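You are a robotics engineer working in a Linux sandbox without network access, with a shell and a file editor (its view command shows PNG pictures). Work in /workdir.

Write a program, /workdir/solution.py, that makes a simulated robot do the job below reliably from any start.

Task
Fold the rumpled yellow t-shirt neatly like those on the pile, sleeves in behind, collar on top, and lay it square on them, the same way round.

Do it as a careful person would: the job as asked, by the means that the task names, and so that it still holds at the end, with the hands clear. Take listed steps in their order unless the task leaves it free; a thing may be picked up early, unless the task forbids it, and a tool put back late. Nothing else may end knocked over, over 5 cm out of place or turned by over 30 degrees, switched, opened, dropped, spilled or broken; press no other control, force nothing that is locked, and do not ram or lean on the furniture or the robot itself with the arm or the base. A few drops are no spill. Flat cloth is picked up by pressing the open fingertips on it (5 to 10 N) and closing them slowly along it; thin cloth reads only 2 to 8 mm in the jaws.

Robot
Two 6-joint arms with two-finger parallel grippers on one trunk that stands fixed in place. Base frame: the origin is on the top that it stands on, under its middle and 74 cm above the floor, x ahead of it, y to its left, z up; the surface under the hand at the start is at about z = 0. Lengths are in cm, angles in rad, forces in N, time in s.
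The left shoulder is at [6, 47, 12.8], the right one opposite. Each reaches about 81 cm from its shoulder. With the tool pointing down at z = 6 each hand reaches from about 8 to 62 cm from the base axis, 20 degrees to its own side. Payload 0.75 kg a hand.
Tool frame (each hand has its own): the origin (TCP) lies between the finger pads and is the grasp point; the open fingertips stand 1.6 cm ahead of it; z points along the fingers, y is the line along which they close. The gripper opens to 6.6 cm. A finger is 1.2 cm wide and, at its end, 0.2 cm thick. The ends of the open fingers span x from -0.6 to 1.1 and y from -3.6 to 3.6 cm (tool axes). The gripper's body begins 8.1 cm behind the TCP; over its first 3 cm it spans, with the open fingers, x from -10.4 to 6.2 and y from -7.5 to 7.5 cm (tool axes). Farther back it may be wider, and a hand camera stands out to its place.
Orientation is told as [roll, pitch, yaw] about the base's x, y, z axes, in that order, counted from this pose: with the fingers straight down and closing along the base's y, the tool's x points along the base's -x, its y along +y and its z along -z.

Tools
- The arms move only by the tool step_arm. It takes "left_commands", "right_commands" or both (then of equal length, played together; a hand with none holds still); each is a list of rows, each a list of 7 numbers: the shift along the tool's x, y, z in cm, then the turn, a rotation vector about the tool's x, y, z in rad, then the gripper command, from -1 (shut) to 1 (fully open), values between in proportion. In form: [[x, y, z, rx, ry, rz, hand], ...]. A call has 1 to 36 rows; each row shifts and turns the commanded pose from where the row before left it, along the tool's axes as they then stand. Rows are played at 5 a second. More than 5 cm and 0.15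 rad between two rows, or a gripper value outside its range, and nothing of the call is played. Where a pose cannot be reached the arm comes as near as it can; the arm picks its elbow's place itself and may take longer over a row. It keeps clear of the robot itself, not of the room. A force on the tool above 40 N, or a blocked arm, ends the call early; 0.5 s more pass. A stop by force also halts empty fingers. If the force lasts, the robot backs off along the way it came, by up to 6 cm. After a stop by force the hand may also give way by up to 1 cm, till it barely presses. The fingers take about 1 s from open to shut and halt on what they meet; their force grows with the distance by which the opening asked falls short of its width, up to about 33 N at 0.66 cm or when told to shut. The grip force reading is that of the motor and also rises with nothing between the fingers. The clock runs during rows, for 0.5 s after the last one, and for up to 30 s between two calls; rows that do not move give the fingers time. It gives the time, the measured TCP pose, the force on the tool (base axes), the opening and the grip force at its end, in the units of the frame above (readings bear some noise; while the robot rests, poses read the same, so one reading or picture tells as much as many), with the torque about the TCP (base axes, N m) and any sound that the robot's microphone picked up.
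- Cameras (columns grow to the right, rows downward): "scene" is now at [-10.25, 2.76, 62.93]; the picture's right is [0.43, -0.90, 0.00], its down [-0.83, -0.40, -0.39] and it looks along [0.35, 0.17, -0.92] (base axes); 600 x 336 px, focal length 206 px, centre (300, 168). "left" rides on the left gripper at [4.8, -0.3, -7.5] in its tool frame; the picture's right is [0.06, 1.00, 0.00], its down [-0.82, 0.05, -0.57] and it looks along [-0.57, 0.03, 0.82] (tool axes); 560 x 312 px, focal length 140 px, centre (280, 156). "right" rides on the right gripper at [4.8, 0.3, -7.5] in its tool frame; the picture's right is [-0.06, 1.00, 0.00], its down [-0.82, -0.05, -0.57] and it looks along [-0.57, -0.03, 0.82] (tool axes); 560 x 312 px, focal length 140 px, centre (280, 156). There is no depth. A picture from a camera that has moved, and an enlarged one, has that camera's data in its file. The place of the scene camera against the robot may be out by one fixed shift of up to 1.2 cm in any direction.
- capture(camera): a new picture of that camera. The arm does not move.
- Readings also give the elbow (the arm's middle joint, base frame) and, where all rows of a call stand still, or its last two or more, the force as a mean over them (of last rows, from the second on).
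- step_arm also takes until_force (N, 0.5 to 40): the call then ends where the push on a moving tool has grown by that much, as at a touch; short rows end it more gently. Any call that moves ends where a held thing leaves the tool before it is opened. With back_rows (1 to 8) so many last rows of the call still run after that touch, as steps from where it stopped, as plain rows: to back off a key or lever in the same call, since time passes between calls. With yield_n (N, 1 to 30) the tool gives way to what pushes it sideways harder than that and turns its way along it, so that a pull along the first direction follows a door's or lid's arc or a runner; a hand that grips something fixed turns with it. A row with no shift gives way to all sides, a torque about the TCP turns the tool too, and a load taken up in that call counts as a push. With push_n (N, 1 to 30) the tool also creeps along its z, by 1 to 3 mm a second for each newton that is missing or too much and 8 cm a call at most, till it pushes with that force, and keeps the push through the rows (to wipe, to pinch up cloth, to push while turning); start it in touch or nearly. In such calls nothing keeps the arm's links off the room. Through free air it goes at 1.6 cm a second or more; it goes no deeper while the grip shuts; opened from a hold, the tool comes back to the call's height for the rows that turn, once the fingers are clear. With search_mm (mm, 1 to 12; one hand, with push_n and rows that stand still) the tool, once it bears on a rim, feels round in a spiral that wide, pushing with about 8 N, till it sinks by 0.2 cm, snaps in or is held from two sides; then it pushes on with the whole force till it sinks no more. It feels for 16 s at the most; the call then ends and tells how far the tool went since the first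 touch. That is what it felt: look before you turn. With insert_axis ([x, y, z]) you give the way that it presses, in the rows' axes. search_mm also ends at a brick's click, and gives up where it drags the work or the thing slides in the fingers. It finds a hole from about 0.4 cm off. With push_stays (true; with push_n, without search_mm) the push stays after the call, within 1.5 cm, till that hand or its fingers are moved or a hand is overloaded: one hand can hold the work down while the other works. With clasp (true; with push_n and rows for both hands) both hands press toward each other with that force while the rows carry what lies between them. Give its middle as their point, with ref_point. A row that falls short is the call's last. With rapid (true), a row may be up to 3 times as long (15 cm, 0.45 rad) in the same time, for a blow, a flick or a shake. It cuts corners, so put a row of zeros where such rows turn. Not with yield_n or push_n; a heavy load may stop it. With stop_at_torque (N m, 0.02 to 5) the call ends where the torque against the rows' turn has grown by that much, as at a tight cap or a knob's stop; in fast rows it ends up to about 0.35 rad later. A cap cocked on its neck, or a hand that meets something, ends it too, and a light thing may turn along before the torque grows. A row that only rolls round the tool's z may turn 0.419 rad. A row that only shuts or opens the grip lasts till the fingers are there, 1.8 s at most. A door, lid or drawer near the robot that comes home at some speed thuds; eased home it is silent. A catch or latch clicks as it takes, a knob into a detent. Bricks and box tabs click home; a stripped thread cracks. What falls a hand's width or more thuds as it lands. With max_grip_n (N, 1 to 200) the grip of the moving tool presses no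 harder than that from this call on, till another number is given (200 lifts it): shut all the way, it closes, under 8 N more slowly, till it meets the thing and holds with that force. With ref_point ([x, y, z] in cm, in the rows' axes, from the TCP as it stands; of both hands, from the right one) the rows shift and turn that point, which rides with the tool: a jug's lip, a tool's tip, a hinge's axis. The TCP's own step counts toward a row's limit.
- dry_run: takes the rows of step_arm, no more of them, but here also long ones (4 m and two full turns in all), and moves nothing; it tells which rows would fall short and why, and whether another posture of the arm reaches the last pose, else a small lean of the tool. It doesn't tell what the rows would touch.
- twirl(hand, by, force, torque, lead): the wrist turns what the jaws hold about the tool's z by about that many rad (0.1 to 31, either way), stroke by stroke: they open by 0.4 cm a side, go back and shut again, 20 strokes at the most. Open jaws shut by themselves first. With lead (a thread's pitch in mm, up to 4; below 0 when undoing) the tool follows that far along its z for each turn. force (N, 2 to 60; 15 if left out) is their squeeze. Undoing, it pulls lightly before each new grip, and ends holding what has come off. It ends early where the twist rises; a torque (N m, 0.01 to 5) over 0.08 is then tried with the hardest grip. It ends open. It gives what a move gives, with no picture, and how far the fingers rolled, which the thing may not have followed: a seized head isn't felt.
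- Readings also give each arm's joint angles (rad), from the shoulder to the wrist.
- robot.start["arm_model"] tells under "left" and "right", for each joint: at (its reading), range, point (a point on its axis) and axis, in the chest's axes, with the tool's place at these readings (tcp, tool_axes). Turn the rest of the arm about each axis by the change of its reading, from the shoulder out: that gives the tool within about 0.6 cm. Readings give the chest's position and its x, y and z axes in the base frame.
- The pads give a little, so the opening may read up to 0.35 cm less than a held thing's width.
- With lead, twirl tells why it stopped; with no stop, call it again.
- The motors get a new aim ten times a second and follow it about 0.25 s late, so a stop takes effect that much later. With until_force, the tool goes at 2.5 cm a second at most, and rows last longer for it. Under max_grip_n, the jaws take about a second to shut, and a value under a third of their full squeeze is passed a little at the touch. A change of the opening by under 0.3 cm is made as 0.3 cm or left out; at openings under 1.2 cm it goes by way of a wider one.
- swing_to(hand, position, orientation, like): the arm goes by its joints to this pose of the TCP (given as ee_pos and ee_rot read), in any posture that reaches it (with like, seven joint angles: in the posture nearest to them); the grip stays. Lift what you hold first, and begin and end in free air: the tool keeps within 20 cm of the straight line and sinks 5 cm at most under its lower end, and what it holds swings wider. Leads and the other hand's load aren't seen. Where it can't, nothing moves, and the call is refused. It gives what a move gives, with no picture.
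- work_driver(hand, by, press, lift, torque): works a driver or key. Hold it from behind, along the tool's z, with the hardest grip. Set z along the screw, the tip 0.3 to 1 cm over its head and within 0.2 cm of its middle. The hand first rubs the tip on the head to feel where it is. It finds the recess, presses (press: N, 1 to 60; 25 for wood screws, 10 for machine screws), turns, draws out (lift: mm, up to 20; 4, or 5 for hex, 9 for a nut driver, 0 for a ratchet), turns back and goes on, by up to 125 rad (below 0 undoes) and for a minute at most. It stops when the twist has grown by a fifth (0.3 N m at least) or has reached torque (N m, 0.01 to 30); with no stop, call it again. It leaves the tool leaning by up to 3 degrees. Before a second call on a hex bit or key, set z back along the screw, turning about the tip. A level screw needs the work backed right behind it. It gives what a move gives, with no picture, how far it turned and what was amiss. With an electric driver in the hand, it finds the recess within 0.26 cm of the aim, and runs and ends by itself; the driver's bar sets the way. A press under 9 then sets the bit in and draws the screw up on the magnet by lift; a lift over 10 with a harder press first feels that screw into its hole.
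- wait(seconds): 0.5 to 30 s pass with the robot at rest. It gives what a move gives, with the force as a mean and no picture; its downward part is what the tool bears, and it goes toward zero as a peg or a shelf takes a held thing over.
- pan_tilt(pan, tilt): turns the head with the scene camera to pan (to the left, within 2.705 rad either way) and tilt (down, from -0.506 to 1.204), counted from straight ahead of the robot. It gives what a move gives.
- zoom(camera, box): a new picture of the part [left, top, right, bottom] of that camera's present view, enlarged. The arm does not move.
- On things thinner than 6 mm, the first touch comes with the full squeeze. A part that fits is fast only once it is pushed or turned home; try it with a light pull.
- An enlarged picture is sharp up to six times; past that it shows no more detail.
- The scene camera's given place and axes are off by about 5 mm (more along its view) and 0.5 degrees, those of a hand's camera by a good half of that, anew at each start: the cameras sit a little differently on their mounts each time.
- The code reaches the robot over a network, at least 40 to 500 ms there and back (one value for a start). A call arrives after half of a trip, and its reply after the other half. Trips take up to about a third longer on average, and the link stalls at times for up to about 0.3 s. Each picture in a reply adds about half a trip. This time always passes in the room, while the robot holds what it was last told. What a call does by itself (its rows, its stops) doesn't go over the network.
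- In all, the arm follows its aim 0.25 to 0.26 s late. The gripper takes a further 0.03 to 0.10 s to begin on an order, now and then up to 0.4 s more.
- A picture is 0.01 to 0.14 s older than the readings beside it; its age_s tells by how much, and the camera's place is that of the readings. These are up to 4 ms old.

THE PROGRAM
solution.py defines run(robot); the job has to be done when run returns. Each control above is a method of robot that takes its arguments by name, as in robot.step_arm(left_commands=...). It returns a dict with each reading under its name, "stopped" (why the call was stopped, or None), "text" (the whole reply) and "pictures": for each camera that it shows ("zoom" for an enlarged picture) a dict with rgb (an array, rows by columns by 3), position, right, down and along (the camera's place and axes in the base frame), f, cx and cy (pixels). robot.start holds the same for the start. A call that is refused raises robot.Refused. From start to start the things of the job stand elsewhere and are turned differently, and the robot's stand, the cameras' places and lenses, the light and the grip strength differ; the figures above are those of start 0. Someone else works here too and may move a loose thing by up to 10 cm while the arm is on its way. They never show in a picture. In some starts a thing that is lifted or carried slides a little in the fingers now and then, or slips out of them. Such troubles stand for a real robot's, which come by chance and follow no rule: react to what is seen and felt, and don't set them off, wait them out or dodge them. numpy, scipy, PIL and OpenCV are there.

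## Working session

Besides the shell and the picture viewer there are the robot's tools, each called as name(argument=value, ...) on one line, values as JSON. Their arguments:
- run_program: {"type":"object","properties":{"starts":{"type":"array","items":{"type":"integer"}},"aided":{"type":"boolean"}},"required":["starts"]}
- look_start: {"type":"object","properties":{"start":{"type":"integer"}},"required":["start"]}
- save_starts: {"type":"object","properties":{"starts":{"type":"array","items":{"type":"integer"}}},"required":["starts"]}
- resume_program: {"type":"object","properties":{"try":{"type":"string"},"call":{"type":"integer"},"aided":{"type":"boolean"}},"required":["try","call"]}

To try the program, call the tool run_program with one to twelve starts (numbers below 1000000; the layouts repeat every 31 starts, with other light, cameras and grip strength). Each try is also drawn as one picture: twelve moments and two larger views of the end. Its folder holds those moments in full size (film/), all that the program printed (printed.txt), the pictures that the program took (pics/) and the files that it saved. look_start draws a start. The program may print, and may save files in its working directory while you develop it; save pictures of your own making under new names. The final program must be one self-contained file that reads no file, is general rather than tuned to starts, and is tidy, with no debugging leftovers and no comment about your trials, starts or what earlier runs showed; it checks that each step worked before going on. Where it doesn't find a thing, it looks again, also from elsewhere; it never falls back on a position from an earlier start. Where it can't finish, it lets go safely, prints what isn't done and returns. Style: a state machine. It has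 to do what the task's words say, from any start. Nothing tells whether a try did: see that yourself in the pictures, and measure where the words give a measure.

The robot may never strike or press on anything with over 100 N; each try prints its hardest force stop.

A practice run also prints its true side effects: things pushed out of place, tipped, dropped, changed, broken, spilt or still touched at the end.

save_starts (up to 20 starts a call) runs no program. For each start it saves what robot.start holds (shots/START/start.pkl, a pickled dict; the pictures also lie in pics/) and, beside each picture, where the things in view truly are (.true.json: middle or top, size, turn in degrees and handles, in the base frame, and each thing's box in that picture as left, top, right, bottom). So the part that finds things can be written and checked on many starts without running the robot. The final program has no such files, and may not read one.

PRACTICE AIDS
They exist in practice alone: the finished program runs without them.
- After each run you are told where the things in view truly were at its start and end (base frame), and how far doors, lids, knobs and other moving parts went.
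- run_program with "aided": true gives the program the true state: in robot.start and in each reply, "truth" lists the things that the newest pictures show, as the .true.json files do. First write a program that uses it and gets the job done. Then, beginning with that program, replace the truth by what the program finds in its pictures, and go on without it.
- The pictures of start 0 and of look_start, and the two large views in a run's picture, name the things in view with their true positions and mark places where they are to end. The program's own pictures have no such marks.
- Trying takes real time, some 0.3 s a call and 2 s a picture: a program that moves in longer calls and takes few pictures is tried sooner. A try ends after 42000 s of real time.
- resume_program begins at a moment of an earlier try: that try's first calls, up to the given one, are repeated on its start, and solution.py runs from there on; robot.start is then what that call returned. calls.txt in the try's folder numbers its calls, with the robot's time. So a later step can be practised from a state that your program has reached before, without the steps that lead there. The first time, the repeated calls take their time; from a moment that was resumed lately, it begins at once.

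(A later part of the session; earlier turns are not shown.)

```bash
cd /workdir; cat src/d_pattern.py src/e_room.py
```

```text
# ---------------------------------------------------------------- the shirt's pattern

# The flat shirt (cm): u from its middle line, v from the middle of its neck.
LENGTH, HALF_WIDTH, PRINT_DEPTH = 43.2, 15.3, 14.6
HALF_OUTLINE = np.array([(0, -0.2), (5.6, 0.8), (7, -0.2), (13.2, -2.9), (24.5, -10.2), (18.8, -18.7),
                         (HALF_WIDTH, -17.2), (HALF_WIDTH, -LENGTH)])
OUTLINE = np.vstack([HALF_OUTLINE, HALF_OUTLINE[:0:-1] * (-1, 1)])
HALF_TOP = np.array([(0, -0.3), (1, -0.23), (2, -0.11), (3, 0.1), (4, 0.39), (4.5, 0.64), (5, 0.98), (5.5, 0.93),
                     (6, 0.54), (6.5, 0.06), (7, -0.19), (8, -0.66), (9, -1.12), (10, -1.53), (14, -3.5)])


def tips_of(silhouette, depth=3.0):
    """The corners of a silhouette, as (index on its outline, inward direction, sharpness)."""
    outline = silhouette.outline
    step = round(depth / 0.25)
    before, after = np.roll(outline, step, 0) - outline, np.roll(outline, -step, 0) - outline
    inwards = unit(unit(before) + unit(after))
    sharpness = np.where(silhouette.distance(outline + 0.5 * (before + after)) < 0,
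                         math.pi - np.arccos(np.clip((unit(before) * unit(after)).sum(1), -1, 1)), 0)
    return [(k, inwards[k], float(sharpness[k])) for k in range(len(outline))
            if sharpness[k] > 0.5 and sharpness[k] >= np.roll(sharpness, step - k)[:2 * step + 1].max()]


def likely_hems(silhouette):
    """Straight edges between two corners that may be the hem: (doubt, frame, width), the best first."""
    outline, found = silhouette.outline, []
    corners = [index for index, _, sharpness in tips_of(silhouette) if sharpness > 0.6]
    for first, second in itertools.permutations(corners, 2):
        ring = np.roll(outline, -first, 0)
        last = (second - first) % len(outline)
        width = np.linalg.norm(ring[last] - ring[0])
        if not 23 < width < 36 or 0.25 * last > 1.3 * width:
            continue
        frame = Frame((ring[0] + ring[last]) / 2, heading(ring[last] - ring[0]) + QUARTER)
        if frame.local(silhouette.centre)[1] < 0:
            frame = Frame(frame.origin, frame.angle + math.pi)
        ring = frame.local(ring)
        doubt = ((width - 30.8) / 2.5) ** 2 + (np.abs(ring[:last, 1]).mean() / 0.9) ** 2
        doubt += excess((34 - ring[:, 1].max()) / 4) + excess((ring[:, 1].max() - 47) / 2)
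        for corner, way in ((0, -1), (last, 1)):
            flank = (ring[(corner + way * np.arange(12, 76)) % len(ring)] - ring[corner]) * (-np.sign(ring[corner, 0]), 1)
            slant = np.median(np.arctan2(flank[:, 0], flank[:, 1]))
            doubt += (slant / (0.21 if slant < 0 else 0.49)) ** 2 + np.abs(flank @ direction(-slant)).mean() ** 2
        found.append((float(doubt), frame, float(width)))
    return sorted(found, key=lambda entry: entry[0])


def likely_collars(silhouette, reach=10.0):
    """The stretches of the outline that look most like the collar: (error, frame at the neck), the best first."""
    half = HALF_TOP[HALF_TOP[:, 0] <= reach]
    top = np.vstack([half[:0:-1] * (-1, 1), half])
    before, after = np.roll(silhouette.outline, 21, 0), np.roll(silhouette.outline, -21, 0)
    ups = unit(after - before)[:, ::-1] * (-1, 1)
    ups *= np.sign(np.median(silhouette.distance(silhouette.outline + ups)))
    necks = (before + after) / 2 - 0.95 * ups
    laid = necks[:, None] + top[:, :1] * (ups[:, ::-1] * (1, -1))[:, None] + top[:, 1:] * ups[:, None]
    errors = (silhouette.distance(laid) ** 2).mean(1)
    shoulders = np.maximum(top[:, :1] * (1, -1) - 6, 0) / 4

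    def residuals(values):
        bent = top * (1 + values[3] / 10, 1) + np.outer(shoulders @ values[4:], (0, 1))
        return np.concatenate([silhouette.distance(Frame(values[:2], values[2] / 8).world(bent)), 0.75 * values[3:]])

    dips = [k for k in np.argsort(errors) if errors[k] <= np.roll(errors, 10 - k)[:21].min()]
    fits = [least_squares(residuals, [*necks[k], 8 * heading(ups[k]), 0, 0, 0], max_nfev=15) for k in dips[:5]]
    return [(math.sqrt(2 * fit.cost / len(top)), Frame(fit.x[:2], fit.x[2] / 8))
            for fit in sorted(fits, key=lambda fit: fit.cost)]


def farthest(points, axis, way, marks):
    """How far an outline goes one way along an axis, at these marks of the other axis."""
    return np.array([way * max(way * points[np.abs(points[:, 1 - axis] - mark) < 0.4, axis], default=0.0)
                     for mark in marks])


class Edge:
    """The straight line nearest to one side of an outline, between two marks."""

    def __init__(self, points, axis, way, low, high):
        marks = np.linspace(low, high, 25)
        values = farthest(points, axis, way, marks)
        first, second = np.triu_indices(len(marks), 6)
        self.slope = float(np.median((values[second] - values[first]) / (marks[second] - marks[first] + 1e-6)))
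        self.offset = float(np.median(values - self.slope * marks))
        self.roughness = float(np.sqrt(np.mean((values - self.at(marks)) ** 2)))
        self.bulge = float(np.max(way * (values - self.at(marks))))

    def at(self, mark):
        return self.offset + self.slope * mark


class Trunk:
    """The hem and the sides of a shirt that lies face up; the sides named in folded are turned under.

    Its frame has its origin at the neck and runs along the shirt's middle line, or, with both sides
    folded, along the strip's edges.
    """

    def __init__(self, silhouette, neck, folded=()):
        frame = self.neck = neck
        for _ in range(4):
            self.frame, points = frame, frame.local(silhouette.outline)
            self.hem = Edge(points, 1, -1, -6, 6)
            self.length = -self.hem.offset
            self.sides = {way: Edge(points, 0, way, 3 - self.length, -4 if way in folded else 19 - self.length)
                          for way in (-1, 1)}
            level = 8 - self.length
            middles = [side.at(level) - way * HALF_WIDTH for way, side in self.sides.items() if way not in folded]
            slope = np.mean(middles) / level if middles else np.mean([side.slope for side in self.sides.values()])
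            frame = frame.moved(twist=-math.atan(slope))
        self.top = float(points[:, 1].max())

    def reach(self, way, v):
        """How far out one side lies at this level."""
        return way * self.sides[way].at(v)

    def width(self, v):
        return self.reach(1, v) + self.reach(-1, v)


# ---------------------------------------------------------------- the camera, the pile and the table

TABLE_GRID = Grid((-30, -70), (75, 70), 2)
CLOTH_HEIGHT = 0.5


def fingertip_pixel(view, backdrop, tip, axes):
    """Where the end of the shut fingers shows against the backdrop, or None."""
    expected = view.pixel(tip)
    along = unit(expected - view.pixel(tip - 4 * axes[:, 2]))
    per_cm = view.f / np.linalg.norm(tip - view.position)
    pixels = np.stack(np.indices(view.rgb.shape[:2])[::-1], -1) + 0.5
    before = backdrop.sample(backdrop.rgb, view.position + 50 * view.ray(pixels))
    ratio = ((cv2.GaussianBlur(view.rgb, (0, 0), 1.5) + 8.0) / (before + 8.0)).min(-1)
    ratio = np.clip(200 * ratio, 0, 200).astype(np.uint8)
    near = np.linalg.norm(pixels - expected, axis=-1) < 5 * per_cm
    if near.sum() < 100:
        return None
    limit = cv2.threshold(ratio[near], 0, 1, cv2.THRESH_OTSU)[0]
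    fingers = patches(opened(near & (ratio <= limit), 5), per_cm ** 2)
    if not fingers:
        return None
    found = pixels[fingers[0]]
    reach = found @ along
    end = found[reach > reach.max() - 0.35 * per_cm].mean(0)
    end += along * (reach.max() - end @ along)
    return end if np.linalg.norm(end - expected) < 4 * per_cm else None


def camera_correction(sightings):
    """The shift and turn of the scene camera that best explain (picture, point, pixel) sightings."""
    def residuals(correction):
        misses = []
        for picture, point, pixel in sightings:
            view = View(picture, correction)
            misses.append((view.pixel(point) - pixel) * np.linalg.norm(point - view.position) / view.f / 0.35)
        return np.concatenate(misses)

    spread = np.array([1.0, 1.0, 1.0, 0.012, 0.012, 0.012])
    best = least_squares(lambda x: np.concatenate([residuals(x * spread), x]), np.zeros(6),
                         loss="soft_l1", f_scale=1.5).x * spread
    return best, float(np.median(np.linalg.norm(residuals(best).reshape(-1, 2), axis=1)) * 0.35)


class Pile:
    """The stack of folded shirts; its frame lies in the middle of the top one."""

    HALF_SIZE = np.array([9.2, 11.2])
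    PRINT = np.array([0.0, -4.8])
    HEIGHT = 6.2

    def __init__(self, frame):
        self.frame = frame

    def corners(self, margin=0.0, height=HEIGHT):
        ring = self.frame.world(np.array([(1, 1), (-1, 1), (-1, -1), (1, -1)]) * (self.HALF_SIZE + margin))
        return np.vstack([at_height(ring, height), at_height(ring, 0.0)])

    def distance(self, points):
        return box_distance(self.frame.local(points), self.HALF_SIZE + 0.5)


def top_of_pile(view):
    """The yellow patches at the pile's height that bear a print: (cloth, print) pairs of regions."""
    grid = Grid(TABLE_GRID.low, (75, 70), 5)
    cloth = view.sample(255 * yellow(view.rgb).astype(np.uint8), at_height(grid.points(), Pile.HEIGHT)) > 127
    colours = view.sample(view.rgb, at_height(grid.points(), Pile.HEIGHT))
    found = []
    for patch in patches(cloth, 200 * grid.per_cm ** 2):
        marks = opened(patch & ~cloth & (colours.max(-1) > 0.4 * np.median(colours[patch & cloth][:, 0])), 7)
        marks = patches(widened(marks, 9), 35 * grid.per_cm ** 2)
        if marks:
            found.append((Region(grid, patch), Region(grid, marks[0])))
    return sorted(found, key=lambda pair: -pair[1].area)


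def fit_pile(view, cloth, mark):
    """Fits the top shirt's edges that face away from the camera, with the print off its middle."""
    along = np.linspace(-0.7, 0.7, 12)[:, None]
    outwards = np.repeat([(1, 0), (-1, 0), (0, -1), (0, 1)], len(along), axis=0)
    rim = (outwards + np.tile(along, (4, 1)) * outwards[:, ::-1]) * (Pile.HALF_SIZE - (0.3, 0.4))

    def residuals(values):
        frame = Frame(values[:2], values[2] / 10)
        gaps = cloth.distance(frame.world(rim))
        hides_side = ((rim - frame.local(view.position)) * outwards).sum(-1) > 2
        gaps = np.where(hides_side, gaps, np.maximum(gaps, 0) + 0.1 * np.minimum(gaps, 0))
        return np.concatenate([gaps, np.tile(frame.local(mark.centre) - Pile.PRINT, 12)])

    starts = [np.array([*Frame(mark.centre, angle).world(-Pile.PRINT), 10 * angle])
              for angle in np.radians(np.arange(0, 360, 6))]
    start = min(starts, key=lambda values: np.minimum(np.abs(residuals(values)), 3).sum())
    best = least_squares(residuals, start, loss="cauchy", f_scale=0.6, diff_step=1e-3)
    return Pile(Frame(best.x[:2], wrapped(best.x[2] / 10))), float(np.abs(best.fun).mean())


class Table:
    """How far a point is from the table's edge and from the things that stand on it."""

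    def __init__(self, view):
        floor = at_height(TABLE_GRID.points(), 0.0)
        cloth = widened(view.sample(255 * yellow(view.rgb).astype(np.uint8), floor) > 0, 9)
        tone = np.log(cv2.medianBlur(view.sample(view.rgb, floor), 5) + 6.0)
        change = tone - np.median(tone[widened(cloth, 21) & ~cloth], axis=0)
        light = change.mean(-1)
        hue = np.linalg.norm(change - light[..., None], axis=-1)
        bare = patches(opened((np.abs(light + 0.2) < 0.8) & (hue < 0.12 - 0.1 * np.minimum(light, 0)), 5))[0]
        top = TABLE_GRID.filled(cv2.convexHull(TABLE_GRID.points()[bare].astype(np.float32))[:, 0])
        things = opened(top & ~bare & ~cloth, 9)
        things |= np.linalg.norm(floor, axis=-1) < POST_FOOT_RADIUS
        for shoulder in SHOULDER.values():
            things |= np.linalg.norm(floor[..., :2] - shoulder[:2], axis=-1) < ARM_FOOT_RADIUS
        self.top, self.things = Region(TABLE_GRID, top), Region(TABLE_GRID, things)


class Sight:
    """The shirt as one close-up shows it: its silhouette and what shows of its print."""

    WHOLE_PRINT = 38.0

    def __init__(self, view, silhouette, height=CLOTH_HEIGHT):
        self.view, self.silhouette = view, silhouette
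        points = silhouette.grid.points()
        colours = view.sample(view.rgb, at_height(points, height))
        lit = colours.max(-1) > 0.4 * np.median(colours[silhouette.mask][:, 0])
        marks = opened((silhouette.field < -0.7) & ~yellow(colours) & lit, 7)
        groups = patches(widened(marks, 15))
        self.print = points[marks & groups[0]] if groups else np.zeros((0, 2))
        self.print_middle = None
        if len(self.print) > self.WHOLE_PRINT * silhouette.grid.per_cm ** 2:
            self.print_middle = np.array(cv2.minEnclosingCircle(self.print.astype(np.float32))[0])

    def print_area(self, frame, middle, half_size=(9, 9)):
        """How much of the print shows in a rectangle of a frame."""
        inside = box_distance(frame.local(self.print) - middle, half_size) < 0
        return float(inside.sum()) / self.silhouette.grid.per_cm ** 2

    def collar_above_print(self, reach):
        """The frame of the collar that fits with the place of the print, or None."""
        if self.print_middle is None:
            return None
        for error, collar in likely_collars(self.silhouette, reach):
            if error < 0.36 and np.linalg.norm((collar.local(self.print_middle) + (0, PRINT_DEPTH)) / (4, 2.5)) < 1:
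                return collar
        return None

    def neck(self, angle):
        """The frame at the neck of a folded shirt that points about this way, or None."""
        if self.print_middle is None:
            return None
        frame = Frame(self.print_middle, angle)
        frame = frame.moved((0, farthest(frame.local(self.silhouette.outline), 1, 1, [0])[0] + 0.3))
        collar = self.collar_above_print(8)
        if collar is not None and np.linalg.norm(collar.origin - frame.origin) < 3.5:
            return Frame(collar.origin, angle)
        return frame


class Eyes:
    """The scene camera and what it has shown of the pile and the table."""

    PAN, TILT = 0.0, 1.2

    def __init__(self, robot):
        self.robot = robot
        self.correction, self.calibrated = np.zeros(6), False
        self.overview = self.pile = self.table = None

    def turn_head(self, pan=PAN, tilt=TILT):
        self.robot.pan_tilt(pan=pan, tilt=tilt)

    def capture(self):
        self.overview = View(self.robot.capture(camera="scene")["pictures"]["scene"], self.correction)
        return self.overview

    def enlarge(self, points, margin):
        """The raw picture of the part of the view that holds these points."""
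        around = np.reshape(points, (-1, 1, 3)) + margin * np.array([(1, 1, 0), (1, -1, 0), (-1, 1, 0), (-1, -1, 0)])
        pixels = self.overview.pixel(around.reshape(-1, 3))
        size = np.array(self.overview.rgb.shape[1::-1])
        low = np.clip(pixels.min(0), 0, size - 20)
        high = np.clip(pixels.max(0), low + 20, size)
        return self.robot.zoom(camera="scene", box=[*low.tolist(), *high.tolist()])["pictures"]["zoom"]

    def close_up(self, points, margin):
        return View(self.enlarge(points, margin), self.correction)

    def find_pile(self):
        """Looks for the pile in the newest overview; keeps the last sighting if it is covered."""
        found = [fit_pile(self.overview, *pair) for pair in top_of_pile(self.overview)]
        pile, error = min(found, key=lambda entry: entry[1], default=(None, math.inf))
        if error < 0.8:
            self.pile = pile
        return error < 0.8

    def _cloth(self, view, grid):
        mask = yellow(view.rgb) & ~view.covered_by(self.pile.corners(1.2))
        mask = view.sample(255 * mask.astype(np.uint8), at_height(grid.points(), CLOTH_HEIGHT)) > 127
        return patches(opened(mask, 3), 30 * grid.per_cm ** 2)

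    def find_shirt(self):
        """The shirt beside the pile, or None if the newest overview does not show it."""
        rough = self._cloth(self.overview, TABLE_GRID)
        if not rough:
            return None
        points = TABLE_GRID.points()[rough[0]]
        view = self.close_up(at_height(points[::7], 0.0), 4)
        grid = Grid(points.min(0) - 8, points.max(0) + 8, 6)
        fine = self._cloth(view, grid)
        return Sight(view, Region(grid, fine[0])) if fine else None
```

```bash
cd /workdir; cat src/f_plan.py src/g_hands.py src/h_survey.py
```

```text
# ---------------------------------------------------------------- planning

TWISTS = np.radians(np.arange(-140, 141, 5))
TILTS = np.radians(np.arange(-30, 51, 5))
LEANS = turn([(0, 0, 0)] + [angle * at_height(direction(azimuth), 0.0) for angle in np.radians(np.arange(12, 100, 12))
                            for azimuth in np.radians(np.arange(0, 360, 20))])


def pose_costs(side, point, axes, pile, partner=None):
    """How awkward poses are: out of reach, or near the post, the pile, the table or the other hand."""
    span, stoop, bend, forearm = arm_posture(side, point + 1.0 * UP, axes)
    roll = np.arctan2((forearm * axes[..., 1]).sum(-1), -(forearm * axes[..., 0]).sum(-1))
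    cost = 8 * excess(span - WRIST_REACH + 0.3) + 0.1 * excess(span - 55) + 1000 * excess(stoop - STOOP + 0.02)
    cost += 100 * excess(bend - WRIST_BEND + 0.08)
    sideways = unit(np.cross(UP, forearm))
    droop = (np.cross(sideways, forearm) * axes[..., 2]).sum(-1)
    cost += 30 * excess(0.3 - droop) + 30 * excess(np.abs(roll) - 2.5)
    hull = point + np.swapaxes(axes @ GRIPPER_HULL.T, -1, -2)
    arm = (point - HAND * axes[..., 2])[..., None, :] - forearm[..., None, :] * np.array([[0], [9], [18]])
    cost += 0.2 * excess(16 - np.linalg.norm(arm[..., 0, :2] - SHOULDER[side][:2], axis=-1))
    cost += 2 * excess(4 - post_distance(hull).min(-1)) + 2 * excess(7.5 - post_distance(arm).min(-1))
    cost += 5 * excess(1 - hull[..., 2].min(-1))
    if pile.distance(point) < 25 and point[2] < 25:
        cost += 5 * excess(2 - np.maximum(pile.distance(hull), hull[..., 2] - Pile.HEIGHT).min(-1))
    if partner is not None:
        middle = (point[:2] + partner[:2]) / 2
        cost += 3 * excess(((hull[..., :2] - middle) @ unit(partner[:2] - middle)).max(-1) + 2.5)
    return cost + (1.0 if point[2] < 10 else 0.3) * (1 + axes[..., 2, 2]) + (point[2] < 10) * 2 * axes[..., 2, 1] ** 2


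def easiest_cost(side, point, pile, partner):
    return float(pose_costs(side, point, LEANS @ tool_axes(bearing(side, point) + TWISTS[::7, None], 0.0), pile, partner).min())


class Pinch:
    """Where the fingers are to pinch, and the heading of the line along which they close."""

    def __init__(self, point, closing, height=0.3, strictness=4.0):
        self.point, self.closing, self.strictness = at_height(point, height), closing, strictness


class Plan:
    """Poses for one hand or two along legs of points, so that the cloth in the fingers is twisted little.

    A hand starts with a Pinch or from the pose in which it holds cloth already. A leg gives each
    hand an array of points.
    """

    def __init__(self, pile, starts, legs, twist_cost=1.0):
        sides = list(starts)
        first = {side: start.point if isinstance(start, Pinch) else start[0] for side, start in starts.items()}
        lines = {side: np.vstack([first[side]] + [leg[side] for leg in legs]) for side in sides}
        ends = np.cumsum([0] + [len(leg[sides[0]]) for leg in legs])
        keys = sorted({*ends, *((a + b) // 2 for a, b in zip(ends, ends[1:]) if b - a > 4)})
        across = lines[sides[0]] - lines[sides[-1]]
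        turns = np.unwrap(np.arctan2(across[:, 1], across[:, 0]))[keys]
        self.cost, poses = 0.0, {}
        for side in sides:
            partners = lines[OTHER[side]][keys] if len(sides) == 2 else [None] * len(keys)
            cost, axes = self._key_axes(pile, side, starts[side], lines[side][keys], partners, turns, twist_cost)
            self.cost += cost
            every = Slerp(keys, Rotation.from_matrix(axes))(np.arange(ends[-1] + 1)).as_matrix() if legs else axes
            poses[side] = list(zip(lines[side], every))
        self.starts = {side: poses[side][0] for side in sides}
        self.legs = [{side: poses[side][a + 1:b + 1] for side in sides} for a, b in zip(ends, ends[1:])]

    @staticmethod
    def _key_axes(pile, side, start, points, partners, turns, twist_cost):
        yaws = [bearing(side, point) + TWISTS for point in points]
        options = [LEANS @ tool_axes(yaw[:, None], 0.0) for yaw in yaws]
        if isinstance(start, Pinch):
            options[0] = tool_axes(yaws[0][:, None], TILTS)
            total = start.strictness * wrapped(yaws[0] + QUARTER - start.closing, math.pi) ** 2
        else:
            yaws[0] = np.array([bearing(side, points[0]) + wrapped(yaw_of(start[1]) - bearing(side, points[0]))])
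            options[0], total = start[1][None, None], np.zeros(1)
        costs = [pose_costs(side, *stop) for stop in zip(points, options, itertools.repeat(pile), partners)]
        if isinstance(start, Pinch):
            total += costs[0].min(1) + 0.15 * TWISTS ** 2
        came_from = []
        for k in range(1, len(points)):
            twist = yaws[k] - yaws[k - 1][:, None]
            step = total[:, None] + twist_cost * (twist - turns[k] + turns[k - 1]) ** 2 + 50 * excess(np.abs(twist) - 2)
            came_from.append(step.argmin(0))
            total = step.min(0) + costs[k].min(1) + 0.05 * TWISTS ** 2
        chosen = [total.argmin()]
        for links in reversed(came_from):
            chosen.insert(0, links[chosen[0]])
        axes = []
        for index, option, cost in zip(chosen, options, costs):
            change = 0.7 * ((option[index][..., 2] - axes[-1][:, 2]) ** 2).sum(-1) if axes else 0
            axes.append(option[index, (cost[index] + change).argmin()])
        return float(total.min()), np.array(axes)


def slope_down(length, drag, end_height=1.2):
    """The profile, as (way still to go, height), on which hanging cloth of this length is laid down."""
    share = np.linspace(0, 1, 9)
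    return np.stack([(length + drag) * (1 - share), end_height + (length + 2.5 - end_height) * (1 - share ** 1.35)], -1)


def lay_points(spot, way, profile):
    """The points of a hand that follows a profile along a way and ends above spot."""
    return at_height(np.asarray(spot)[:2] - profile[:, :1] * way, profile[:, 1])


def clear_of_shoulder(side, points):
    """Points pushed out of the zone above a shoulder in which the arm would have to whirl round."""
    offset = points[..., :2] - SHOULDER[side][:2]
    return points + at_height(unit(offset) * np.maximum(20 - np.linalg.norm(offset, axis=-1, keepdims=True), 0), 0.0)


def lift_points(starts, ends, count=6):
    """Ways on which two hands rise early, turn about each other and keep the cloth between them spread."""
    share = np.linspace(0, 1, count + 1)[1:]
    first, last = (pair["left"] - pair["right"] for pair in (starts, ends))
    angles = heading(first) + share ** 1.5 * wrapped(heading(last) - heading(first))
    spans = np.interp(share, (0, 1), (np.linalg.norm(first[:2]), np.linalg.norm(last[:2])))
    start, end = sum(starts.values()) / 2, sum(ends.values()) / 2
    middles = start + (end - start) * np.stack([share ** 1.5, share ** 1.5, 1 - (1 - share) ** 2], -1)
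    ways = {side: middles + at_height(SIGN[side] * spans[:, None] / 2 * direction(angles), 0.0) for side in SIDES}
    detour = sum(clear_of_shoulder(side, way) - way for side, way in ways.items()) * (share < 1)[:, None]
    return {side: way + detour for side, way in ways.items()}


def hang_and_lay(starts, ends, way, profile):
    """Two legs: from the pinches up into a hang, and from there down along a profile to the ends."""
    lay = {side: lay_points(ends[side], way, profile) for side in SIDES}
    raised = {side: at_height(starts[side], max(starts[side][2], 3) + 1) for side in SIDES}
    lift = lift_points(raised, {side: lay[side][0] for side in SIDES})
    return [{side: np.vstack([raised[side], lift[side]]) for side in SIDES}, {side: lay[side][1:] for side in SIDES}]


# ---------------------------------------------------------------- handling cloth

class Hands:
    """Pinches cloth, carries it and lets go of it."""

    TRAVEL_HEIGHT, HOVER_HEIGHT = 13.0, 2.6
    PRESS_DEPTH = 0.6
    REST = {side: outward(side, (33, 47 * SIGN[side], 24), 0.0) for side in SIDES}

    def __init__(self, arms):
        self.arms = arms

    def _route(self, side, point, axes):
        """A way to a pose above the things on the table, turning the wrist the way that is free."""
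        start, start_axes = self.arms.aim[side]
        start = at_height(start, max(start[2], self.TRAVEL_HEIGHT))
        end = at_height(point, max(point[2] + 2, self.TRAVEL_HEIGHT) if point[2] < self.TRAVEL_HEIGHT else point[2])
        middle = (start + end) / 2
        middle[0] = max(middle[0], min(20.0, 34.0 - abs(middle[1])))
        middle = clear_of_shoulder(side, middle)
        twists = [wrapped(yaw_of(each) - bearing(side, place)) for place, each in ((start, start_axes), (end, axes))]
        lean = (lean_of(start_axes) + lean_of(axes)) / 2
        halfway = turn(lean) @ tool_axes(bearing(side, middle) + sum(twists) / 2, 0.0)
        return [(start, start_axes), (middle, halfway), (end, axes), (point, axes)]

    def go(self, poses, openings=None):
        self.arms.move({side: self._route(side, *pose) for side, pose in poses.items()}, openings=openings)

    def park(self):
        """Takes the hands out of the camera's view, keeping most of their twist."""
        poses = {}
        for side in SIDES:
            (point, axes), rest = self.arms.aim[side], self.REST[side][0]
            if np.linalg.norm(point - rest) > 1:
                twist = np.clip(wrapped(yaw_of(axes) - bearing(side, point)), -1.6, 1.6)
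                poses[side] = rest, tool_axes(bearing(side, rest) + twist, 0.0)
        if poses:
            self.go(poses)

    def pinch(self, poses, opening):
        """Pinches the cloth at these poses; a hand that gets none tries once more, wider and harder."""
        arms = self.arms
        points = {side: point for side, (point, _) in poses.items()}
        self.go({side: (point + self.HOVER_HEIGHT * UP, axes) for side, (point, axes) in poses.items()},
                dict.fromkeys(poses, opening))
        self._press_and_shut(points, self.PRESS_DEPTH)
        empty = {side: point for side, point in points.items() if not arms.holds_cloth(side)}
        if empty:
            arms.move({side: [(point + rise * UP, None) for rise in (6, self.HOVER_HEIGHT)] for side, point in empty.items()},
                      2.0, dict.fromkeys(empty, opening + 1))
            self._press_and_shut(empty, self.PRESS_DEPTH + 0.5)
        if not all(arms.holds_cloth(side) for side in poses):
            raise Setback("the fingers caught no cloth")

    def _press_and_shut(self, points, depth):
        """Lowers the hovering fingertips onto the cloth, presses by the joints' give and shuts them slowly."""
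        arms = self.arms
        lags = {side: arms.lag(side) for side in points}
        if max(np.linalg.norm(lag[:2]) for lag in lags.values()) > 0.8:
            arms.move({side: [(at_height(point - lags[side], arms.aim[side][0][2] - 0.7), None)]
                       for side, point in points.items()})
            lags = {side: arms.lag(side) for side in points}
        arms.move({side: [(point - lags[side] + rise * UP, None) for rise in (0.9, -0.5)]
                   for side, point in points.items()}, 1.5)
        pressed = {side: arms.place(side)[2] - lags[side][2] - depth for side in points}
        arms.queue({side: [(at_height(arms.aim[side][0], height), None)] for side, height in pressed.items()})
        arms.pause(points, 1)
        openings = dict(arms.opening)
        for share in (0.6, 0.3, 0.0):
            arms.step(openings={side: share * openings[side] for side in points})
        arms.flush()

    def carry(self, leg, speed, rest=0):
        """Takes the held cloth along a leg of a plan, lets it come to rest and makes sure that it is still held."""
        self.arms.queue(leg, speed)
        self.arms.pause(leg, rest)
        self.arms.flush()
        if not all(self.arms.holds_cloth(side) for side in leg):
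            raise Setback("the cloth slipped out of the fingers")

    def lay(self, leg, speed, exact=1):
        """Carries along a leg, making up for the joints' lag on its last few points."""
        self.carry({side: poses[:-exact] for side, poses in leg.items()}, speed)
        lags = {side: np.clip(self.arms.lag(side), -2, 2) for side in leg}
        self.carry({side: [(point - lags[side], axes) for point, axes in poses[-exact:]] for side, poses in leg.items()},
                   min(speed, 2.0))

    def let_go(self, sides, opening=3.5, sweep=(0.0, 0.0)):
        """Queues the opening and lifting of the fingers, which first sweep the pinched ridge flat if asked."""
        arms = self.arms
        arms.step(openings=dict.fromkeys(sides, opening))
        arms.pause(sides, 1)
        swept = {side: arms.aim[side][0] + at_height(sweep, 0.0) for side in sides}
        arms.queue({side: [(point, None), (point + 3 * UP - 2 * arms.aim[side][1][:, 2], None)]
                    for side, point in swept.items()}, 2.0)

    def spread_and_let_go(self, opening):
        """Opens the fingers with their tips on the table, which draws the pinched ridge out again."""
        arms = self.arms
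        arms.queue({side: [(arms.aim[side][0] - (arms.place(side)[2] + 0.2) * UP, None)] for side in SIDES}, 1.0)
        for share in (0.37, 0.7):
            arms.step(openings=dict.fromkeys(SIDES, share * opening))
        self.let_go(SIDES, opening)


# ---------------------------------------------------------------- where to work

def reach_cost(side, points, height=0.0):
    """How awkward it is for a hand to work above these points of the table."""
    shoulder = SHOULDER[side][:2]
    offset = points - shoulder
    distance = np.linalg.norm(offset, axis=-1) + 1e-6
    stretch = np.hypot(distance, max(height - 13, 0)) - 0.5 * min(height, 14)
    post = (POST_FOOT + (POST_TOP - POST_FOOT) * (height + 8) / POST_TOP[2])[:2] - shoulder
    share = np.clip(offset @ post / distance ** 2, 0, 1)
    gap = np.linalg.norm(share[..., None] * offset - post, axis=-1)
    behind = (share < 1) & (SIGN[side] * (offset[..., 0] * post[1] - offset[..., 1] * post[0]) > 0)
    return (0.01 * excess(stretch - 56) + 0.5 * excess(stretch - 69) + 0.2 * excess(22 - distance)
            + 0.3 * excess(np.where(behind, 12 + gap, 12 - gap)))


def pair_cost(points, height=0.0):
    """How awkward it is for both hands to work above their points at once."""
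    cost = 30 * excess(-0.1 - unit(points["left"] - points["right"])[..., 1])
    for side in SIDES:
        arm, other = (points[each] - SHOULDER[side][:2] for each in (side, OTHER[side]))
        share = np.clip((other * arm).sum(-1) / ((arm * arm).sum(-1) + 1e-6), 0, 1)
        cost += reach_cost(side, points[side], height)
        cost += 0.1 * excess(13 - np.linalg.norm(other - share[..., None] * arm, axis=-1))
    return cost


def snug_cost(points):
    """How awkward it is for hands that work close together to lean away from each other."""
    return sum(20 * excess(0.2 - (unit(points[side] - points[OTHER[side]])
                                  * unit(SHOULDER[side][:2] - points[side])).sum(-1)) for side in SIDES)


def both_ways(first, second):
    """The two ways to share two things out between the hands."""
    return [{"left": first, "right": second}, {"left": second, "right": first}]


class Floor:
    """How crowded each point of the table is: by things, by its edge, or hidden behind the pile."""

    def __init__(self, eyes):
        points = TABLE_GRID.points()
        shadow = eyes.overview.on_plane(eyes.overview.pixel(eyes.pile.corners()), np.zeros(3), UP)[:, :2]
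        hidden = Region(TABLE_GRID, TABLE_GRID.filled(cv2.convexHull(shadow.astype(np.float32))[:, 0]))
        things = np.minimum(eyes.table.things.field, eyes.pile.distance(points))
        self.crowding = (excess(2 - things) + 0.1 * excess(6 - things) + 0.5 * excess(2.5 - hidden.field)
                         + 0.6 * excess(eyes.table.top.field + 2) + 0.05 * excess(eyes.table.top.field + 6))
        free = eyes.table.top.mask & (self.crowding < 0.5)
        self.middles = points[free & (np.abs(points[..., 1]) < 42) & (points[..., 0] > 0) & (points % 2 == 0).all(-1)]
        room = np.minimum(things, -eyes.table.top.field) - 0.3 * np.linalg.norm(points - (25, 0), axis=-1)
        self.middle = points.reshape(-1, 2)[room.argmax()]

    def at(self, points):
        cells = np.clip(np.round(TABLE_GRID.cells(points)).astype(int), 0, np.array(TABLE_GRID.shape) - 1)
        return self.crowding[cells[..., 0], cells[..., 1]]


class Places:
    """The frames in which a footprint lies fairly free on the table, with the cost of each."""

    def __init__(self, floor, footprint):
        origins, angles, costs = [], [], []
        for angle in np.radians(np.arange(-180, 180, 7.5)):
            turned = Frame((0, 0), angle).world(footprint)
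            origins.append(floor.middles - turned.mean(0))
            angles.append(np.full(len(floor.middles), angle))
            crowding = floor.at(origins[-1][:, None] + turned)
            costs.append(2 * crowding.mean(1) + 0.2 * crowding.max(1)
                         + 0.01 * np.linalg.norm(floor.middles - (20, 0), axis=1))
        costs = np.concatenate(costs)
        kept = costs < costs.min() + 15
        self.origins, self.angles, self.costs = np.vstack(origins)[kept], np.concatenate(angles)[kept], costs[kept]
        self.v = direction(self.angles)
        self.u = self.v[:, ::-1] * (1, -1)

    def world(self, local):
        return self.origins + local[0] * self.u + local[1] * self.v

    def pair(self, spots, shift=(0, 0), height=0.0):
        """The cost in each frame of having the hands above these spots."""
        return pair_cost({side: self.world(np.add(spot, shift)) for side, spot in spots.items()}, height)

    def either(self, first, second):
        return np.minimum(*(self.pair(spots) for spots in both_ways(first, second)))

    def lay(self, spots, way, profile):
        """The cost in each frame of laying cloth down along a way, with the hands ending on these spots."""
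        return self.pair(spots) + self.pair(spots, -profile[0, 0] * np.array(way), profile[0, 1])

    def best(self, costs):
        total = self.costs + costs
        return float(total.min()), Frame(self.origins[total.argmin()], self.angles[total.argmin()])


def lattice(us, vs):
    return np.array([(u, v) for u in us for v in vs], float)


# The folds, in the shirt's frame, and the ways of the hands as (way still to go, height).
CREASE = 9.45
TOP_PINCH, HEM_PINCH = -3.3, 2.0 - LENGTH
SHEET_SLOPE = slope_down(40, 6)
DIAGONAL_SLOPE = slope_down(30, 6, 1.5)
TRAIL_SLOPE = slope_down(51, 4, 6)
FIRST_FOLD_SLOPE = np.array([(41, 35.5), (35, 32), (29, 25.5), (23, 18.5), (16, 13), (10, 8.2), (5, 4.5), (0, 1.0)])
SECOND_FOLD_RISE = np.array([(1, 5), (4, 10), (8, 14), (12, 15.3), (19, 15.3)])
SECOND_FOLD_SLOPE = np.array([(14, 11.8), (9.5, 8.2), (4.7, 4.4), (0, 1.0)])
HALF_FOLD_RISE = np.array([(1, 4), (5, 10), (10, 17), (14, 24)])


def fold_spots(way, top_hand):
    """The ends of a side's crease, shared out between the hands."""
    return {top_hand: np.array([way * CREASE, TOP_PINCH]), OTHER[top_hand]: np.array([way * CREASE, HEM_PINCH])}


class Survey:
    """The best places on this table for each step, with an eye to the steps that follow."""

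    FLAT = np.vstack([resampled(OUTLINE, 5), lattice((-8, 0, 8), (-33, -22, -11))])

    def __init__(self, eyes):
        self.pile, self.floor = eyes.pile, Floor(eyes)
        self.edge_of = {side: -int(SIGN[side]) if self.pile.frame.v[0] > 0 else int(SIGN[side]) for side in SIDES}
        self.pile_side = "left" if self.pile.frame.origin[1] > 0 else "right"
        self.strips = {key: place for way in (1, -1) for key, place in self._strips(way).items()}

    def _strips(self, way):
        """Where to lay the shirt as its first side is folded: (way, hand at the collar) -> (cost, frame)."""
        places = Places(self.floor, np.vstack([
            self.FLAT[way * self.FLAT[:, 0] < 9], lattice([way * 10.5], np.linspace(-43, -2, 8)),
            lattice([-way * 28], (-10, -17)), lattice([-way * 19], (-43, -32))]))
        second = [fold_spots(-way, side) for side in SIDES]
        later = np.minimum(*(places.pair(spots) + places.pair(spots, (way * 19, 0), 15) for spots in second))
        middle = {side: (7 * self.edge_of[side], -22) for side in SIDES}
        later += places.pair(middle) + places.pair(middle, (0, 14), 24)
        later += snug_cost({side: places.world(spot) for side, spot in middle.items()})
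        later += 0.3 * wrapped(places.angles - self.pile.frame.angle) ** 2
        return {(way, side): places.best(later + places.lay(fold_spots(way, side), (way, 0), FIRST_FOLD_SLOPE))
                for side in SIDES}

    def sheet(self, spots, way):
        """Where to lay the whole shirt, held at these spots and drawn towards its collar (1) or hem (-1)."""
        places = Places(self.floor, np.vstack([self.FLAT, lattice((-12, 0, 12), [-47 if way > 0 else 5])]))
        later = np.min([cost + places.pair(fold_spots(*key)) for key, (cost, _) in self.strips.items()], 0)
        other_end = HEM_PINCH if way > 0 else TOP_PINCH
        later += 0.5 * places.either((-13, other_end), (13, other_end)) - later.min()
        return places.best(later + places.lay(spots, (0, way), SHEET_SLOPE))

    def trail(self, side):
        """Where one hand draws the hanging shirt out, so that the other hand reaches its far end."""
        places = Places(self.floor, lattice((-8, 0, 8), np.arange(-50, 1, 6.25)))
        costs = sum(places.pair({side: (0, 0), OTHER[side]: (0, v)}) for v in (-48, -36))
        costs += reach_cost(side, places.world((0, -TRAIL_SLOPE[0, 0])), TRAIL_SLOPE[0, 1])
        return places.best(costs + 4 * (1 - np.cos(places.angles - SIGN[side] * math.pi / 4)))

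    def diagonal(self, spots, first):
        """Where to lay the shirt out between two corners, of which the first hand holds one."""
        span = spots[first][0]
        places = Places(self.floor, lattice(np.linspace(-span, span, 7), (-30, -22, -15, -7, 0)))
        later = places.either((0.8 * span, -14), (-0.1 * span, -26))
        return places.best(later + places.lay(spots, (0, 1), DIAGONAL_SLOPE) + 1.5 * (1 - np.abs(places.v[:, 0])))


def onto_pile(pile, spots):
    """The hands' ways that comb the hanging halves over the pile's collar edge and end on these spots.

    Where the hands cannot get beyond that edge, they come in aslant and draw the shirt square at the end.
    """
    options = []
    for slant, beyond in itertools.product((0, 0.1, -0.1, 0.2, -0.2, 0.3, -0.3), (7.0, 4.0, 1.5)):
        profile = np.array([(22 + beyond, 24), (22 + beyond, 22.5 - beyond / 2), (18, 17), (11, 10.8),
                            (5, 5), (2, 2.8), (0, 1.8)]) + (0, Pile.HEIGHT)
        pivot = min(spots.values(), key=lambda spot: slant * spot[0])
        frame = pile.frame.moved(pivot, slant).moved(-pivot)
        ways = {side: lay_points(frame.world(spot), -frame.v, profile) for side, spot in spots.items()}
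        for side, spot in spots.items():
            ways[side][-1, :2] = pile.frame.world(spot)
        cost = sum(easiest_cost(side, ways[side][k], pile, ways[OTHER[side]][k]) for side in SIDES for k in (1, 2))
        options.append((cost + 15 * abs(slant) - 0.4 * beyond, ways))
    return min(options, key=lambda option: option[0])[1]
```

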